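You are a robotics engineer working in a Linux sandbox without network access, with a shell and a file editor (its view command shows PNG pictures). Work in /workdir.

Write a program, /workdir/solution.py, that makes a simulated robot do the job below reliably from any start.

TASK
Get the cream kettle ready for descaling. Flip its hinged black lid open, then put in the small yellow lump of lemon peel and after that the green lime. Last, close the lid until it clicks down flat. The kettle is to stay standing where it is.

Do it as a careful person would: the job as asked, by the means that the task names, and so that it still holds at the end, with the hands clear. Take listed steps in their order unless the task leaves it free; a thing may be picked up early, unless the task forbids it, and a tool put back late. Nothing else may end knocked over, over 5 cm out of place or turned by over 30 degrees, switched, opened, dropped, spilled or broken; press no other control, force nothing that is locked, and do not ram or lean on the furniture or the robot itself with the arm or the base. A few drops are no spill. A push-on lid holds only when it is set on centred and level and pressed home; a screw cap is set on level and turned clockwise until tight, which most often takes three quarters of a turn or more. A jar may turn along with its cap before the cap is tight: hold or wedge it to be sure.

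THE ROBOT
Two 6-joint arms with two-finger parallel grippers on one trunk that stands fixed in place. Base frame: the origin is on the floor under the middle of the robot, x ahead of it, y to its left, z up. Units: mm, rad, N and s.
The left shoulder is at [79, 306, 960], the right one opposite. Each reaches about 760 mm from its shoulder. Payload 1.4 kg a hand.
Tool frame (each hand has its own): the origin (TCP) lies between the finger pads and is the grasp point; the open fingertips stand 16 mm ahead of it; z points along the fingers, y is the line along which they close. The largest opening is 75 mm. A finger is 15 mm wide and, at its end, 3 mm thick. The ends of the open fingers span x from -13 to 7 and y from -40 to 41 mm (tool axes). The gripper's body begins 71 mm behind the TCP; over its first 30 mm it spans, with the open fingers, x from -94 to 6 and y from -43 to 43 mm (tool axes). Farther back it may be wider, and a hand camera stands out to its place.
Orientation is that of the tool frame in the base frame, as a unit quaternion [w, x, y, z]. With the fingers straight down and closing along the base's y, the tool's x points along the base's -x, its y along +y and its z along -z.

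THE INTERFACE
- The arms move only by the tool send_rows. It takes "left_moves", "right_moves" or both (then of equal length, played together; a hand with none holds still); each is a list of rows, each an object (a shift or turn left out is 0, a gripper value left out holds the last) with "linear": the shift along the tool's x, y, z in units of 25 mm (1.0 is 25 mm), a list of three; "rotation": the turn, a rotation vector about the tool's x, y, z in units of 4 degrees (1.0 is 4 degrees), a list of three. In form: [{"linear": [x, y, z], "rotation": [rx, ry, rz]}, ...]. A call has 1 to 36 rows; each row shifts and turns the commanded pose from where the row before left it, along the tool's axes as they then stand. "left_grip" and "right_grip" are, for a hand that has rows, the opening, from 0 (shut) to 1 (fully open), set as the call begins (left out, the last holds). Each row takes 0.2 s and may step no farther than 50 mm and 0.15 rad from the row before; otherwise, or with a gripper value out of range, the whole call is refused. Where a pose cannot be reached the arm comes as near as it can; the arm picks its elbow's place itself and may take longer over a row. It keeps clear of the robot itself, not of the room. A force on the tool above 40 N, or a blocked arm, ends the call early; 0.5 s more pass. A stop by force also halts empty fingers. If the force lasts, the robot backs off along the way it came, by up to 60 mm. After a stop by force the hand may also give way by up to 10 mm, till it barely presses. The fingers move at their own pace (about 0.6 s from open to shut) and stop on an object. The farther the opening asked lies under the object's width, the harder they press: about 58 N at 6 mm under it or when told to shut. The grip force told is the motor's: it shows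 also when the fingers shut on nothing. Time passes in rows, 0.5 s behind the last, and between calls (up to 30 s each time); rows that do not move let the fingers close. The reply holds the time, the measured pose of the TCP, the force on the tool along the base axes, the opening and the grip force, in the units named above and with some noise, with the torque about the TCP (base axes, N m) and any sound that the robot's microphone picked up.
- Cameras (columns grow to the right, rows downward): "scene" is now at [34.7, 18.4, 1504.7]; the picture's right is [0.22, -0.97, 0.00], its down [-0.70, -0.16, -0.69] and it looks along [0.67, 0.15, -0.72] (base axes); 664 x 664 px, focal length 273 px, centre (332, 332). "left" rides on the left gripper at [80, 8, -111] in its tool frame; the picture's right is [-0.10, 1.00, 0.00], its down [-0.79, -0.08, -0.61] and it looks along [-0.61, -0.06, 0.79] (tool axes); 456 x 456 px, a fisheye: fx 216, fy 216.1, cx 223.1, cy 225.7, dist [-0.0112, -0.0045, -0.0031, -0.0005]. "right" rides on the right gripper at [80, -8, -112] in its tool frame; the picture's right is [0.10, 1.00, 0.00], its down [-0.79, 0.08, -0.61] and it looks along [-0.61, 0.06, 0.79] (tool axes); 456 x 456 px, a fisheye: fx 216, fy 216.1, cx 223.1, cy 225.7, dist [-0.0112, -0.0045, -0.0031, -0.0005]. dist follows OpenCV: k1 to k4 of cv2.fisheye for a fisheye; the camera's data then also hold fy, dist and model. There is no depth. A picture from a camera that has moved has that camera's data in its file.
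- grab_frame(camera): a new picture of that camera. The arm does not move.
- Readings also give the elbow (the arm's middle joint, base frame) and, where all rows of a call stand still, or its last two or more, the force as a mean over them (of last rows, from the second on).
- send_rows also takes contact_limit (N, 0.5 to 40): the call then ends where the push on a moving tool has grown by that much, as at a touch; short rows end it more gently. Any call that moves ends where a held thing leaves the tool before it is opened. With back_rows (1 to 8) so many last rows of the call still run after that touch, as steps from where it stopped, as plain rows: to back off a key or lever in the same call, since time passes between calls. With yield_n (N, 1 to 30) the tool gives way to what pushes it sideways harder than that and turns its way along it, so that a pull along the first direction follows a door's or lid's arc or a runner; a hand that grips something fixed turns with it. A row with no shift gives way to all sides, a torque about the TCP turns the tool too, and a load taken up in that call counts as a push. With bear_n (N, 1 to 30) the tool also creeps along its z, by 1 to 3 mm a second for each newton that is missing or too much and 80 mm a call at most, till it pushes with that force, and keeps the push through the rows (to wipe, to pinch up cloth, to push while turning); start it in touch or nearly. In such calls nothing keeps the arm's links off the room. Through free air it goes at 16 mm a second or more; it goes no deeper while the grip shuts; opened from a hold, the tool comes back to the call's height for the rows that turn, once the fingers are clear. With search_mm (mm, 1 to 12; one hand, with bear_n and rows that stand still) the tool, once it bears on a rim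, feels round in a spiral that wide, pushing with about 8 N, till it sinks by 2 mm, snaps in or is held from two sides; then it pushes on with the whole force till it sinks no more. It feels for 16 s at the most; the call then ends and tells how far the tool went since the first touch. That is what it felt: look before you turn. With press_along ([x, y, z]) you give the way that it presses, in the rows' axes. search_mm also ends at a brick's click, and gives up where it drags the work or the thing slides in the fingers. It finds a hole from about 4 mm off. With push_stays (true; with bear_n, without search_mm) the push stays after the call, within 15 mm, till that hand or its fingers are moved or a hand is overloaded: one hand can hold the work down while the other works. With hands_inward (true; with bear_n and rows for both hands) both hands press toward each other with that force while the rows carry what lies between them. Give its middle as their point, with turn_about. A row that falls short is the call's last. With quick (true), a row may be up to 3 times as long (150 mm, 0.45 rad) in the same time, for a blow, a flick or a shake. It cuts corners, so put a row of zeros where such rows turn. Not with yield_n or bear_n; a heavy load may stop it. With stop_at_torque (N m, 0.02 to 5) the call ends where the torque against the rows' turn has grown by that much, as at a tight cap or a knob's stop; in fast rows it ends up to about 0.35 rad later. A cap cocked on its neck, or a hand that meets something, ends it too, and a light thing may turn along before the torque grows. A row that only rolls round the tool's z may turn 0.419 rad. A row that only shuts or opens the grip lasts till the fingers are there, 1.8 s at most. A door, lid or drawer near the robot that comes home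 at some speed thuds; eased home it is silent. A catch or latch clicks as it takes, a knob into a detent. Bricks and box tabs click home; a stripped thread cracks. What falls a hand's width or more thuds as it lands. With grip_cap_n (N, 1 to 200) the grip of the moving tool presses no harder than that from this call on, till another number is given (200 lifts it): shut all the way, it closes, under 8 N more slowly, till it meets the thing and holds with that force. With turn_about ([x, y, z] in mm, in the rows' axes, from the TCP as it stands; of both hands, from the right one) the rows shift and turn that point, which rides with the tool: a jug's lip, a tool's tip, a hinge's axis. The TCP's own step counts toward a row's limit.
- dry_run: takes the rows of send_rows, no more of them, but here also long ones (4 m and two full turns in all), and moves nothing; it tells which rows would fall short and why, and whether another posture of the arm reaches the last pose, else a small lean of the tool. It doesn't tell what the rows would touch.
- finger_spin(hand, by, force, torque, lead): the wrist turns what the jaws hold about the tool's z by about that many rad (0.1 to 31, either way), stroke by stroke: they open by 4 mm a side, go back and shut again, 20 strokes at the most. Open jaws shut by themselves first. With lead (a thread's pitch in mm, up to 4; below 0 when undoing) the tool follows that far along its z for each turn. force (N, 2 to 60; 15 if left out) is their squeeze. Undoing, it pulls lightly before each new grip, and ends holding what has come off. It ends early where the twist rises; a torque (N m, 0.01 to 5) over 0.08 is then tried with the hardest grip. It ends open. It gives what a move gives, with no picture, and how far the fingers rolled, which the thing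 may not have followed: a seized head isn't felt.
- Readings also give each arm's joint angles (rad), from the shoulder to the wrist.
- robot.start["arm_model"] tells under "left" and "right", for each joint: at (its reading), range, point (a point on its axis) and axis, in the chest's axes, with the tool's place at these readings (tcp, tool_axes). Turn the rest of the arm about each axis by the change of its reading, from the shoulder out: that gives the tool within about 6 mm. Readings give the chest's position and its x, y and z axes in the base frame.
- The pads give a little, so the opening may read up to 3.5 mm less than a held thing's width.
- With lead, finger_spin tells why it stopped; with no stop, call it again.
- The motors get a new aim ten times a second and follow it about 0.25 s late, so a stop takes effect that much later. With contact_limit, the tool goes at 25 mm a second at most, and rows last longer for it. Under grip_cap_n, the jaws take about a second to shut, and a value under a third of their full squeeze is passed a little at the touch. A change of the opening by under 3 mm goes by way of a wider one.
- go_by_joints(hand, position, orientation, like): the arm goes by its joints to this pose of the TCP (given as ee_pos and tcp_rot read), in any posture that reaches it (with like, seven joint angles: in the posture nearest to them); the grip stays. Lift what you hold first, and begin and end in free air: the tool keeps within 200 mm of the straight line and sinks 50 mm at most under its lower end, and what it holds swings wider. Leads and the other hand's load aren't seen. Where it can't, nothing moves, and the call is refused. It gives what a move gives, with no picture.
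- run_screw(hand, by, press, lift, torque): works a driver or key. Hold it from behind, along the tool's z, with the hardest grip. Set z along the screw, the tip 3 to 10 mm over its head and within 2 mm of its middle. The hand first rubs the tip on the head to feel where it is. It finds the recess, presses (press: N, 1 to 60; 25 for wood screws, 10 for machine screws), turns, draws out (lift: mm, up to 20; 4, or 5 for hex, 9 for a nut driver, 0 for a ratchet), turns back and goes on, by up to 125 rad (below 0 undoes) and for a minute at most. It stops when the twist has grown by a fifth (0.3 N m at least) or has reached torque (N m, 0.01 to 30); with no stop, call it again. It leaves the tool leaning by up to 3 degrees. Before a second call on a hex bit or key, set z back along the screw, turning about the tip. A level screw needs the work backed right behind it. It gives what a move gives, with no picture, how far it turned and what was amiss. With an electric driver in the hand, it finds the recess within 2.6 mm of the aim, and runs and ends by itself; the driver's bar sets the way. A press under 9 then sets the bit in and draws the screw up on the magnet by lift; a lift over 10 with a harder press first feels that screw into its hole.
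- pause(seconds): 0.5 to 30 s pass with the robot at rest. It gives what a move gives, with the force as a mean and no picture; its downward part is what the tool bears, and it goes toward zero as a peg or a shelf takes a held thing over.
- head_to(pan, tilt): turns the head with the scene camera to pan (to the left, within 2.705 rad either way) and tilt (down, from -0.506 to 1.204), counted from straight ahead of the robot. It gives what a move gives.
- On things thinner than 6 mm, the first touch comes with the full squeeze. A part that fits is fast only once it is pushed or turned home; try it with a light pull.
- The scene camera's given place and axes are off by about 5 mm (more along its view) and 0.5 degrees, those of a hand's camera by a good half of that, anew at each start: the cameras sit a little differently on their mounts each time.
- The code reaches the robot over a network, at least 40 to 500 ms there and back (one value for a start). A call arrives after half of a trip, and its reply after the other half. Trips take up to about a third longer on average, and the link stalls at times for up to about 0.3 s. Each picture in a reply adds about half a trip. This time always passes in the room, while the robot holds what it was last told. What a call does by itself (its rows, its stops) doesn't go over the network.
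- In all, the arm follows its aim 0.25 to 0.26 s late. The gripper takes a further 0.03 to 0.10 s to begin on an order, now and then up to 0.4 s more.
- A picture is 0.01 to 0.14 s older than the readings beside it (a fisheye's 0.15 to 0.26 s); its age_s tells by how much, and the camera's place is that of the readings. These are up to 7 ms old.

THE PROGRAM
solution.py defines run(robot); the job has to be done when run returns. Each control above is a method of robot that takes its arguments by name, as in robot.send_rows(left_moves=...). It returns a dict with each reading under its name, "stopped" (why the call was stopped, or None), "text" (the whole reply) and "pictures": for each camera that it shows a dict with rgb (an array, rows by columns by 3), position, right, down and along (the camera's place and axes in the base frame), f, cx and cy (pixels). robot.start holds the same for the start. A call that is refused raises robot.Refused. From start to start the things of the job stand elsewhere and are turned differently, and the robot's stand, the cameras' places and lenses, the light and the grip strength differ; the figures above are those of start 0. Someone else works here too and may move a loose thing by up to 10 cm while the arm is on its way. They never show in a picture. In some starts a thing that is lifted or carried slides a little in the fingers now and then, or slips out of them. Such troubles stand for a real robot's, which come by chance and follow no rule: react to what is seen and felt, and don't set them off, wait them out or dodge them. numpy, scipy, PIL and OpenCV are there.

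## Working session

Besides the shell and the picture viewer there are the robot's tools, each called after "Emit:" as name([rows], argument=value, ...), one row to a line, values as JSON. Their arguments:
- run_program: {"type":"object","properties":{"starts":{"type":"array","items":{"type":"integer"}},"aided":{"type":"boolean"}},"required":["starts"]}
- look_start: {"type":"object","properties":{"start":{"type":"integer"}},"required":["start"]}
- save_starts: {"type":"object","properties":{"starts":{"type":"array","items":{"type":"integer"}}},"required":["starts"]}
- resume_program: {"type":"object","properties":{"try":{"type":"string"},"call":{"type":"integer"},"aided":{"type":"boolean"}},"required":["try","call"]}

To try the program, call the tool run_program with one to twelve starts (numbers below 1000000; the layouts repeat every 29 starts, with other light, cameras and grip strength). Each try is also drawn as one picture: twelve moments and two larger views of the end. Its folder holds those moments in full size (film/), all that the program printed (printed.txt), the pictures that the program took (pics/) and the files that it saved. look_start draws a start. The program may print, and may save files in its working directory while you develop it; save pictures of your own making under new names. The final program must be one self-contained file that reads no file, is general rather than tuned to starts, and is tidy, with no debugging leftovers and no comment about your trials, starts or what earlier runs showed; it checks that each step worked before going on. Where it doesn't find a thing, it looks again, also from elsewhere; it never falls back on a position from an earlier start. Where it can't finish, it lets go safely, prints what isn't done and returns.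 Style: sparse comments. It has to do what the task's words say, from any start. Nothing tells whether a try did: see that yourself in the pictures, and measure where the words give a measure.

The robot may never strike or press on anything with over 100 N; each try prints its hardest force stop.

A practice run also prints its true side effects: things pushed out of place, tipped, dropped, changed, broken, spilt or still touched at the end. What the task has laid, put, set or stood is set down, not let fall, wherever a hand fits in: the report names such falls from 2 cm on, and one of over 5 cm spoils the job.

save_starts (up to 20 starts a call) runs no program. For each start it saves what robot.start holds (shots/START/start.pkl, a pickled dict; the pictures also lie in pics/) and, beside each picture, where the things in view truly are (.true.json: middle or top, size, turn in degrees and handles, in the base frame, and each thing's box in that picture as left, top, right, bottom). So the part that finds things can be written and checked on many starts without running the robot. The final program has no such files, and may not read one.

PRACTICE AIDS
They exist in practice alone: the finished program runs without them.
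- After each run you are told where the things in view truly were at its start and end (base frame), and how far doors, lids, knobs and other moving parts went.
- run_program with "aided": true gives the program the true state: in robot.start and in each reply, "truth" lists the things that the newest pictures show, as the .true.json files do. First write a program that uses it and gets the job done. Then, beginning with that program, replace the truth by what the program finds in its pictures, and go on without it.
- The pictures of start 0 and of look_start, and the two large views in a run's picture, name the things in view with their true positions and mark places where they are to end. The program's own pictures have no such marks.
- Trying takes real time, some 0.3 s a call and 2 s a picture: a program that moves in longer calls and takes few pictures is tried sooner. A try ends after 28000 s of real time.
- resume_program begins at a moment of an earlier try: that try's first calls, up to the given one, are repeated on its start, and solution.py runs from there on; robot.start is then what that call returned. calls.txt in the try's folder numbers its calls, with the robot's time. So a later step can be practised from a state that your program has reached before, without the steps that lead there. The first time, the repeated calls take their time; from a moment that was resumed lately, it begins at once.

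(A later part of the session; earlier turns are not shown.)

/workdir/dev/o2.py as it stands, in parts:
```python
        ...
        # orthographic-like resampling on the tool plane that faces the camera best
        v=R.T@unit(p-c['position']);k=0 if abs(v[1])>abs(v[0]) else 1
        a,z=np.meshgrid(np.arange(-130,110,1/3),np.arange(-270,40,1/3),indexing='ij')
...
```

```bash
cd /workdir
mkdir -p src; cat > src/a_head.py <<'E'
"""Open the kettle's lid, put in the lemon peel and then the lime, and close the lid."""
import itertools

import cv2
import numpy as np
from scipy.optimize import least_squares
from scipy.spatial.transform import Rotation

# Lengths are in mm and angles in rad.
DEG = np.pi / 180
UP = np.array([0.0, 0.0, 1.0])
COUNTER = 914.0

# The kettle in its own frame: origin under the body's axis, x toward the handle.
HINGE = np.array([62.0, 0.0, 199.0])
KNOB = np.array([-13.0, 0.0, 225.0])
RIM = 197.0
LID_OPEN = 82 * DEG
WALL = np.array([[0, 76], [12, 77], [30, 78], [80, 73], [150, 64], [RIM, 59]], float)
HANDLE = np.array([[60, 0, 178], [80, 0, 179], [100, 0, 179], [114, 0, 175], [123, 0, 166], [126, 0, 152],
                   [127, 0, 130], [127, 0, 105], [127, 0, 80], [124, 0, 63], [114, 0, 52], [100, 0, 48],
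                   [78, 0, 46]], float)
HANDLE_RADIUS = 11.0
SWITCH = np.array([[38, -66, 22], [58, -101, 22]], float)


class Trouble(Exception):
    """A step went wrong and may be tried again."""


def unit(v):
    v = np.asarray(v, float)
    return v / np.linalg.norm(v, axis=-1, keepdims=True)


def norm(v):
    return np.linalg.norm(v, axis=-1)


def turn(vector):
    return Rotation.from_rotvec(vector).as_matrix()


def turn_of(matrix):
    return Rotation.from_matrix(matrix).as_rotvec()


def about(axis, angle):
    """Rotation matrices about axis 0, 1 or 2, for any array of angles."""
    angle = np.asarray(angle, float)
    i, j = (axis + 1) % 3, (axis + 2) % 3
    out = np.zeros(angle.shape + (3, 3))
    out[..., axis, axis] = 1
    out[..., i, i] = out[..., j, j] = np.cos(angle)
    out[..., j, i] = np.sin(angle)
    out[..., i, j] = -np.sin(angle)
    return out


def apply(matrix, v):
    return (matrix @ np.asarray(v, float)[..., None])[..., 0]


def ring(radius, z, x=0.0, n=48):
    a = np.arange(n) * 2 * np.pi / n
    return np.stack([x + radius * np.cos(a), radius * np.sin(a), np.full(n, float(z))], -1)


def swung(points, angle):
    """Where points of the shut lid are when it stands open by that angle."""
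    return HINGE + apply(about(1, angle), np.asarray(points, float) - HINGE)


class Kettle:
    def __init__(self, foot, yaw, lid=0.0):
        self.foot, self.yaw, self.lid = np.asarray(foot, float), float(yaw), float(lid)
        self.axes = about(2, yaw)

    def to_base(self, points):
        return self.foot + np.asarray(points, float) @ self.axes.T

    def to_own(self, points):
        return (np.asarray(points, float) - self.foot) @ self.axes


E
cat > src/b_vision.py <<'E'
# ---------------------------------------------------------------- pictures

class Picture:
    def __init__(self, data):
        self.rgb = np.asarray(data["rgb"])[..., :3].astype(np.float32)
        self.gray = self.rgb.mean(-1)
        self.position = np.array(data["position"], float)
        axes = np.array([data["right"], data["down"], data["along"]], float).T
        self.axes = Rotation.from_matrix(axes).as_matrix()
        self.focal = np.array([data["f"], data.get("fy", data["f"])], float)
        self.centre = np.array([data["cx"], data["cy"]], float)
        self.dist = data.get("dist")
        self.usable = np.zeros(self.gray.shape, np.uint8)
        if self.dist is None:
            self.usable[3:-3, 3:-3] = 1
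        else:
            size = self.gray.shape[0]
            cv2.circle(self.usable, (size // 2, size // 2), size // 2 - 8, 1, -1)

    def stretch(self, angle):
        k, t = self.dist, angle * angle
        return 1 + t * (k[0] + t * (k[1] + t * (k[2] + t * k[3])))

    def pixels(self, local):
        """Pixels of points given in the camera's own axes."""
        if self.dist is None:
            scale = 1 / np.maximum(local[..., 2], 1e-3)
        else:
            off = np.hypot(local[..., 0], local[..., 1]) + 1e-9
            angle = np.minimum(np.arctan2(off, local[..., 2]), 1.6)
            scale = angle * self.stretch(angle) / off
        return self.centre + self.focal * local[..., :2] * scale[..., None]

    def project(self, points):
        return self.pixels((np.asarray(points, float) - self.position) @ self.axes)

    def rays(self, pixels):
        flat = (np.asarray(pixels, float) - self.centre) / self.focal
        if self.dist is None:
            return unit(np.concatenate([flat, np.ones_like(flat[..., :1])], -1)) @ self.axes.T
        off = norm(flat)[..., None] + 1e-9
        angle = off
        for _ in range(6):
            angle = off / self.stretch(angle)
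        return np.concatenate([flat / off * np.sin(angle), np.cos(angle)], -1) @ self.axes.T

    def on_level(self, pixels, z):
        rays = self.rays(pixels)
        return self.position + rays * ((z - self.position[2]) / np.minimum(rays[..., 2:], -1e-3))


def sample(image, pixels):
    flat = np.asarray(pixels, np.float32).reshape(-1, 2)
    padded = np.zeros((-(-len(flat) // 256) * 256, 2), np.float32)
    padded[:len(flat)] = flat
    values = cv2.remap(image, padded.reshape(-1, 256, 2), None, cv2.INTER_LINEAR)
    return values.reshape((-1,) + image.shape[2:])[:len(flat)].reshape(pixels.shape[:-1] + image.shape[2:])


# ---------------------------------------------------------------- seeing the kettle

def lid_cloud():
    points = np.concatenate([ring(r, z) for r, z in ((57.5, 199.5), (58, 202), (55, 205), (40, 209), (20, 212), (2, 213))]
                            + [ring(52, 191)])
    points[:, 0] = np.maximum(points[:, 0], -38)
    return points


LID_CLOUD = lid_cloud()
HEAD_CLOUD = np.concatenate([ring(r, z, KNOB[0], 24) for r, z in ((9, 221), (11.5, 224), (11.5, 227), (10, 229))])
NECK_CLOUD = np.concatenate([ring(5, z, KNOB[0], 16) for z in (210, 222)])
MOUTH_CLOUD = np.concatenate([ring(59.5, RIM - 3), ring(59.5, RIM + 1), ring(7, RIM - 1, -72, 12), ring(7, RIM + 2, -72, 12)])
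BASE_CLOUD = np.concatenate([ring(76, 0), ring(76, 11)])


def behind_body(points, eye):
    steps = points[:, None] + unit(eye - points)[:, None] * np.arange(5, 260, 6)[:, None]
    wall = np.interp(steps[..., 2], WALL[:, 0], WALL[:, 1])
    return ((norm(steps[..., :2]) < wall - 1) & (steps[..., 2] < RIM - 3)).any(1)


def kettle_outline(eye, lid):
    """Points where the kettle's dark parts border on something lighter, seen from eye (kettle frame).

    Returns the points, their outward directions and whether each rides on the lid.
    """
    ahead = unit([0, 0, 170] - eye)
    across = unit(np.cross(ahead, UP))
    view = np.array([across, np.cross(ahead, across), ahead])

    def flat(points):
        local = (points - eye) @ view.T
        return (500 * local[:, :2] / np.maximum(local[:, 2:], 10)).astype(np.float32)

    def convex(cloud, spacing):
        hull = cloud[cv2.convexHull(flat(cloud), returnPoints=False)[:, 0]]
        closed = np.vstack([hull, hull[:1]])
        along = np.concatenate([[0], np.cumsum(norm(np.diff(flat(closed), axis=0)))]) * norm(cloud.mean(0) - eye) / 500
        at = np.arange(spacing / 2, along[-1], spacing)
        points = np.stack([np.interp(at, along, closed[:, i]) for i in range(3)], -1)
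        out = unit(np.cross(np.diff(closed, axis=0)[np.searchsorted(along, at) - 1], points - eye))
        return points, out * np.sign(np.sum(out * (points - cloud.mean(0)), -1))[:, None], flat(hull)

    clouds = [(MOUTH_CLOUD, 5), (swung(LID_CLOUD, lid), 5), (swung(HEAD_CLOUD, lid), 2.5),
              (swung(NECK_CLOUD, lid), 2.5), (BASE_CLOUD, 8)]
    parts = [convex(*c) for c in clouds]
    hulls = [p[2] for p in parts[:4]]
    parts = [p[:2] for p in parts]

    seam = ring(77, 11.5, n=60)
    seam = seam[np.sum(unit(seam[:, :2]) * unit(eye[:2] - seam[:, :2]), -1) > 0.25]
    parts.append((seam, np.tile(UP, (len(seam), 1))))
    at = np.arange(0.4, len(HANDLE) - 1.3, 0.34)
    spine = np.stack([np.interp(at, np.arange(len(HANDLE)), HANDLE[:, i]) for i in range(3)], -1)
    side = unit(np.cross(np.gradient(spine, axis=0), spine - eye))
    side = np.vstack([side, -side])
    edge = np.vstack([spine, spine]) + HANDLE_RADIUS * side
    gap = np.cross(unit(edge - eye)[:, None], spine - eye)
    free = norm(gap).min(1) > HANDLE_RADIUS - 1
    parts.append((edge[free], side[free]))

    kept = []
    for i, (points, out) in enumerate(parts):
        probe = points + 1.5 * out
        keep = ~behind_body(probe, eye)
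        for j, hull in enumerate(hulls):
            if j != i:
                keep &= np.array([cv2.pointPolygonTest(hull, tuple(map(float, p)), False) < 0 for p in flat(probe)], bool)
        if i == 4:
            keep &= points[:, 2] < 2
        kept.append((points[keep], out[keep], np.full(keep.sum(), i)))
    points, out, part = (np.concatenate(k) for k in zip(*kept))
    return points, out, part


def contrast(picture, pixels, normals, reach):
    """How well the pixels lie on edges from dark to light, each from about -0.4 to 1."""
    inner, outer = sample(picture.gray, pixels - reach * normals), sample(picture.gray, pixels + reach * normals)
    return np.clip((outer - inner) / (outer + inner + 25) / 0.35, -0.4, 1)


def edge_offsets(picture, pixels, normals, reach):
    """Offset along each normal to the best edge from dark to light, and that edge's strength."""
    steps = np.arange(-reach - 2, reach + 2.01, 0.5)
    along = normals[:, None, ::-1] * [1, -1]
    line = pixels[:, None] + normals[:, None] * steps[:, None]
    profile = sum(sample(picture.gray, line + k * along) for k in (-1, 0, 1)) / 3
    rise = profile[:, 6:-2] - profile[:, 2:-6]
    strength = (profile[:, 8:] - profile[:, :-8]) / (profile[:, 8:] + profile[:, :-8] + 25)
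    steps = steps[4:-4]
    peak = np.zeros(rise.shape, bool)
    peak[:, 1:-1] = (rise[:, 1:-1] >= rise[:, 2:]) & (rise[:, 1:-1] > rise[:, :-2])
    best = np.argmax(peak * np.clip(strength, 0, 0.45) * (1 - 0.5 * (steps / reach) ** 2), 1).clip(1, len(steps) - 2)
    rows = np.arange(len(best))
    low, mid, high = (rise[rows, best + k] for k in (-1, 0, 1))
    fine = np.clip(0.25 * (low - high) / np.minimum(low - 2 * mid + high, -1e-3), -0.25, 0.25)
    return steps[best] + fine, np.clip(strength[rows, best] / 0.3, 0, 1) * peak[rows, best]


class KettleFit:
    """The kettle's pose in a picture: a shift, a turn about a pivot (both in base axes) and the lid's angle."""

    def __init__(self, picture, kettle, pivot, spread):
        self.picture, self.kettle, self.pivot = picture, kettle, np.asarray(pivot, float)
        self.spread = np.asarray(spread, float)
        self.x = np.zeros(7)
        self.quality = self.lid_quality = 0.0

    @property
    def lid(self):
        return self.kettle.lid + self.x[6]

    def place(self, points, x):
        return self.pivot + x[:3] + (self.kettle.to_base(points) - self.pivot) @ turn(x[3:6]).T

    def outline(self, x):
        eye = self.kettle.to_own(self.pivot + (self.picture.position - self.pivot - x[:3]) @ turn(x[3:6]))
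        points, out, part = kettle_outline(eye, self.kettle.lid + x[6])
        pixels = self.picture.project(self.place(points, x))
        normals = unit(self.picture.project(self.place(points + out, x)) - pixels)
        seen = sample(self.picture.usable, pixels) > 0
        return points[seen], part[seen], pixels[seen], normals[seen]

    def score(self, x, reach=2.0):
        _, _, pixels, normals = self.outline(x)
        return contrast(self.picture, pixels, normals, reach).sum()

    def refine(self, reaches):
        for reach in reaches:
            points, part, pixels, normals = self.outline(self.x)
            if len(points) < 30:
                return self
            offsets, weights = edge_offsets(self.picture, pixels, normals, reach)
            on_lid = ((part >= 1) & (part <= 3))[:, None]
            slopes = []
            for step in np.diag([1, 1, 1, 0.005, 0.005, 0.005, 0.005]):
                moved = self.place(np.where(on_lid, swung(points, step[6]), points), self.x + step)
                slopes.append(np.sum((self.picture.project(moved) - pixels) * normals, -1) / step.sum())
            slopes, change = np.array(slopes).T, np.zeros(7)
            for _ in range(8):
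                miss = offsets - slopes @ change
                w = weights / (1 + (miss / (0.2 * reach + 0.3)) ** 2) ** 2 / 2
                change = np.linalg.solve(slopes.T @ (slopes * w[:, None]) + np.diag(self.spread ** -2.0),
                                         slopes.T @ (w * offsets) - self.x / self.spread ** 2)
            self.x = self.x + change
        hits = (np.abs(miss) < 1.3) & (weights > 0.3)
        self.quality = hits.mean()
        self.lid_quality = hits[on_lid[:, 0]].mean() if on_lid.any() else 0.0
        self.debug = (points, part, pixels, normals, miss, weights)
        return self

    def find_lid(self):
        """Takes the lid's angle that suits the picture best."""
        angles = np.linspace(0, LID_OPEN, 28)
        scores = []
        for angle in angles:
            _, part, pixels, normals = self.outline(np.append(self.x[:6], angle - self.kettle.lid))
            scores.append(np.sum(contrast(self.picture, pixels, normals, 2.0)[part <= 3] - 0.25))
        self.kettle = Kettle(self.kettle.foot, self.kettle.yaw, angles[np.argmax(scores)])
        self.x[6] = 0
        return self


def find_kettle(picture, lids=(0.0, LID_OPEN)):
    """Searches the head camera's picture; returns the kettle or None."""
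    feet = np.array([(x, y, COUNTER) for x in range(280, 820, 6) for y in range(-450, 451, 6)], float)
    facing = about(2, np.arctan2(*(picture.position - feet)[:, 1::-1].T))

    def gray_at(points):
        return sample(picture.gray, picture.project(feet[:, None] + apply(facing[:, None], points)))

    def darker(a, b):
        return np.clip((b - a) / (a + b + 25) / 0.3, -0.4, 1).mean(1)

    near = [-8, -6, -4, -2, 0, 2, 4, 6, 8]
    score = (darker(gray_at(ring(50, RIM)[near]), gray_at(ring(61, RIM - 14)[near]))
             + np.minimum(darker(gray_at(ring(76, 5)[near]), gray_at(ring(78, 25)[near])),
                          darker(gray_at(ring(76, 5)[near]), gray_at(ring(90, 0)[near])))
             + darker(gray_at(ring(25, RIM)[near]), gray_at(ring(70, 100)[near])))
    fits = []
    shifts = np.array([(x, y, 0) for x in range(-12, 13, 4) for y in range(-12, 13, 4)], float)
    for _ in range(3):
        foot = feet[np.argmax(score)]
        score[norm(feet - foot) < 30] = -9
        guesses = []
        for yaw, lid in itertools.product(np.arange(0, 360, 9) * DEG, lids):
            guess = Kettle(foot, yaw, lid)
            points, out, _ = kettle_outline(guess.to_own(picture.position), lid)
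            normals = unit(picture.project(guess.to_base(points + out)) - picture.project(guess.to_base(points)))
            sums = (contrast(picture, picture.project(guess.to_base(points) + shifts[:, None]), normals, 2.0) - 0.25).sum(1)
            guesses.append((sums.max(), Kettle(foot + shifts[np.argmax(sums)], yaw, lid)))
        guess = max(guesses, key=lambda g: g[0])[1]
        fit = KettleFit(picture, guess, guess.foot, [30, 30, 4, 0.005, 0.005, 0.3, 1e-4]).refine([4, 3, 2.5, 2])
        fits.append(fit)
        if fit.quality > 0.7:
            break
    return max(fits, key=lambda f: f.quality)


E
cat > dev/t_scene.py <<'E'
import sys,pickle,json,time,glob
exec(''.join(open(f).read() for f in ['src/a_head.py','src/b_vision.py']))
np.set_printoptions(precision=1,suppress=True,linewidth=170)
def draw(fit,k=4,half=80,up=False):
    points,part,pixels,normals,miss,w=fit.debug
    c=np.round((pixels.min(0)+pixels.max(0))/2).astype(int)
    M=np.array([[k,0,k*(half-c[0])],[0,k,k*(half-c[1])]],float)
    im=cv2.warpAffine(fit.picture.rgb[:,:,::-1].astype(np.uint8),M,(2*half*k,2*half*k),flags=cv2.INTER_CUBIC)
    for p,m,ww in zip(pixels,miss,w):
        cv2.circle(im,tuple(np.round(M@[p[0],p[1],1]).astype(int)),1,(0,255,0) if abs(m)<1.3 and ww>.3 else (0,0,255),-1)
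    return np.ascontiguousarray(im[::-1,::-1]) if up else im
def true_kettle(things):
    t={x['name']:x for x in things};k=t['kettle'];y=k['yaw']*DEG
    return Kettle(np.array(k['centre'])-[31*np.cos(y),31*np.sin(y),98],y,t['kettle lid']['now']*DEG if 'kettle lid' in t else 0)
def wrap(a): return (a+np.pi)%(2*np.pi)-np.pi
def sheet(T,cols,f='dev/v.png'):
    T=list(T)
    while len(T)%cols:T.append(np.zeros_like(T[0]))
    cv2.imwrite(f,np.vstack([np.hstack(T[j:j+cols]) for j in range(0,len(T),cols)]))
if __name__=='__main__':
    T=[];E=[]
    for i in range(29):
        s=pickle.load(open(f'shots/{i}/start.pkl','rb'));tk=true_kettle(json.load(open(f'shots/{i}/pics/000_scene.true.json'))['things'])
        t0=time.time();fit=find_kettle(Picture(s['pictures']['scene']))
        e=np.r_[fit.kettle.foot+fit.x[:3]-tk.foot,wrap(fit.kettle.yaw+fit.x[5]-tk.yaw)/DEG];E.append(e)
        print(i,e,round(fit.lid/DEG),round(fit.quality,2),round(time.time()-t0,1),end=' | ' if i%3!=2 else '\n')
        if i in(3,6,14,19,4,21): T.append(draw(fit))
    print('\n',np.mean(E,0),np.std(E,0));sheet(T,3)
E
python3 dev/t_scene.py
```

```text
0 [-3.2  4.8 -4.4  2.4] 0 0.79 0.7 | 1 [ 3.8 -0.3 -1.8  4.2] 0 0.79 0.7 | 2 [ 4.  -0.4  0.4  2.6] 0 0.85 0.5
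3 [ 2.1  5.7  2.7 -1.6] 0 0.8 0.5 | 4 [ -1.4   4.8   1.4 -10.2] 0 0.46 1.2 | 5 [-0.8 -5.4 -0.2 -0.9] 0 0.78 0.5
6 [ 0.9  0.2 -0.2 -0.2] 0 0.77 0.5 | 7 [ 4.3 -0.1  0.5 -1.6] 0 0.8 0.4 | 8 [-6.6  3.4 -3.3 -1.9] 0 0.73 0.5
9 [-7.8  1.4 -2.3  2.5] 0 0.75 0.5 | 10 [10.  -3.5  1.4 -0.5] 0 0.79 0.6 | 11 [-0.2 -1.5 -2.4  1.3] 0 0.85 0.6
12 [-0.9  5.5 -1.8 -1.8] 0 0.76 0.7 | 13 [ 3.6  9.3 -0.9  0.6] 0 0.87 0.6 | 14 [-6.7  0.3  0.9 -2.1] 0 0.75 0.6
15 [-0.5 -6.6  1.3 -1.5] 0 0.82 0.6 | 16 [ 8.6 -2.8  1.   0.1] 0 0.81 0.6 | 17 [10.6  2.5  5.  -0.1] 0 0.84 0.6
18 [-4.6 -0.3 -3.1 -0.8] 0 0.79 0.6 | 19 [ 3.  -0.8  2.8  0.5] 0 0.77 0.6 | 20 [ 6.  -8.3 -1.3  2.3] 0 0.86 0.6
21 [-4.6  2.8  0.5  0. ] 0 0.73 0.7 | 22 [ 8.  -3.8  3.7  0.1] 0 0.74 0.7 | 23 [12.   6.   0.1 -2.9] 0 0.8 0.6
24 [ 4.8  0.8  1.4 -4.2] 0 0.84 0.5 | 25 [-3.6  2.7 -0.   1.3] 0 0.73 0.8 | 26 [ 6.6  1.4 -3.6 -1.5] 0 0.86 0.8
27 [-3.2 -0.  -5.6 -0.5] 0 0.79 0.7 | 28 [ 5.1 -4.   0.8  2.8] 0 0.79 0.7 | 
 [ 1.7  0.5 -0.2 -0.4] [5.4 4.  2.4 2.6]
```

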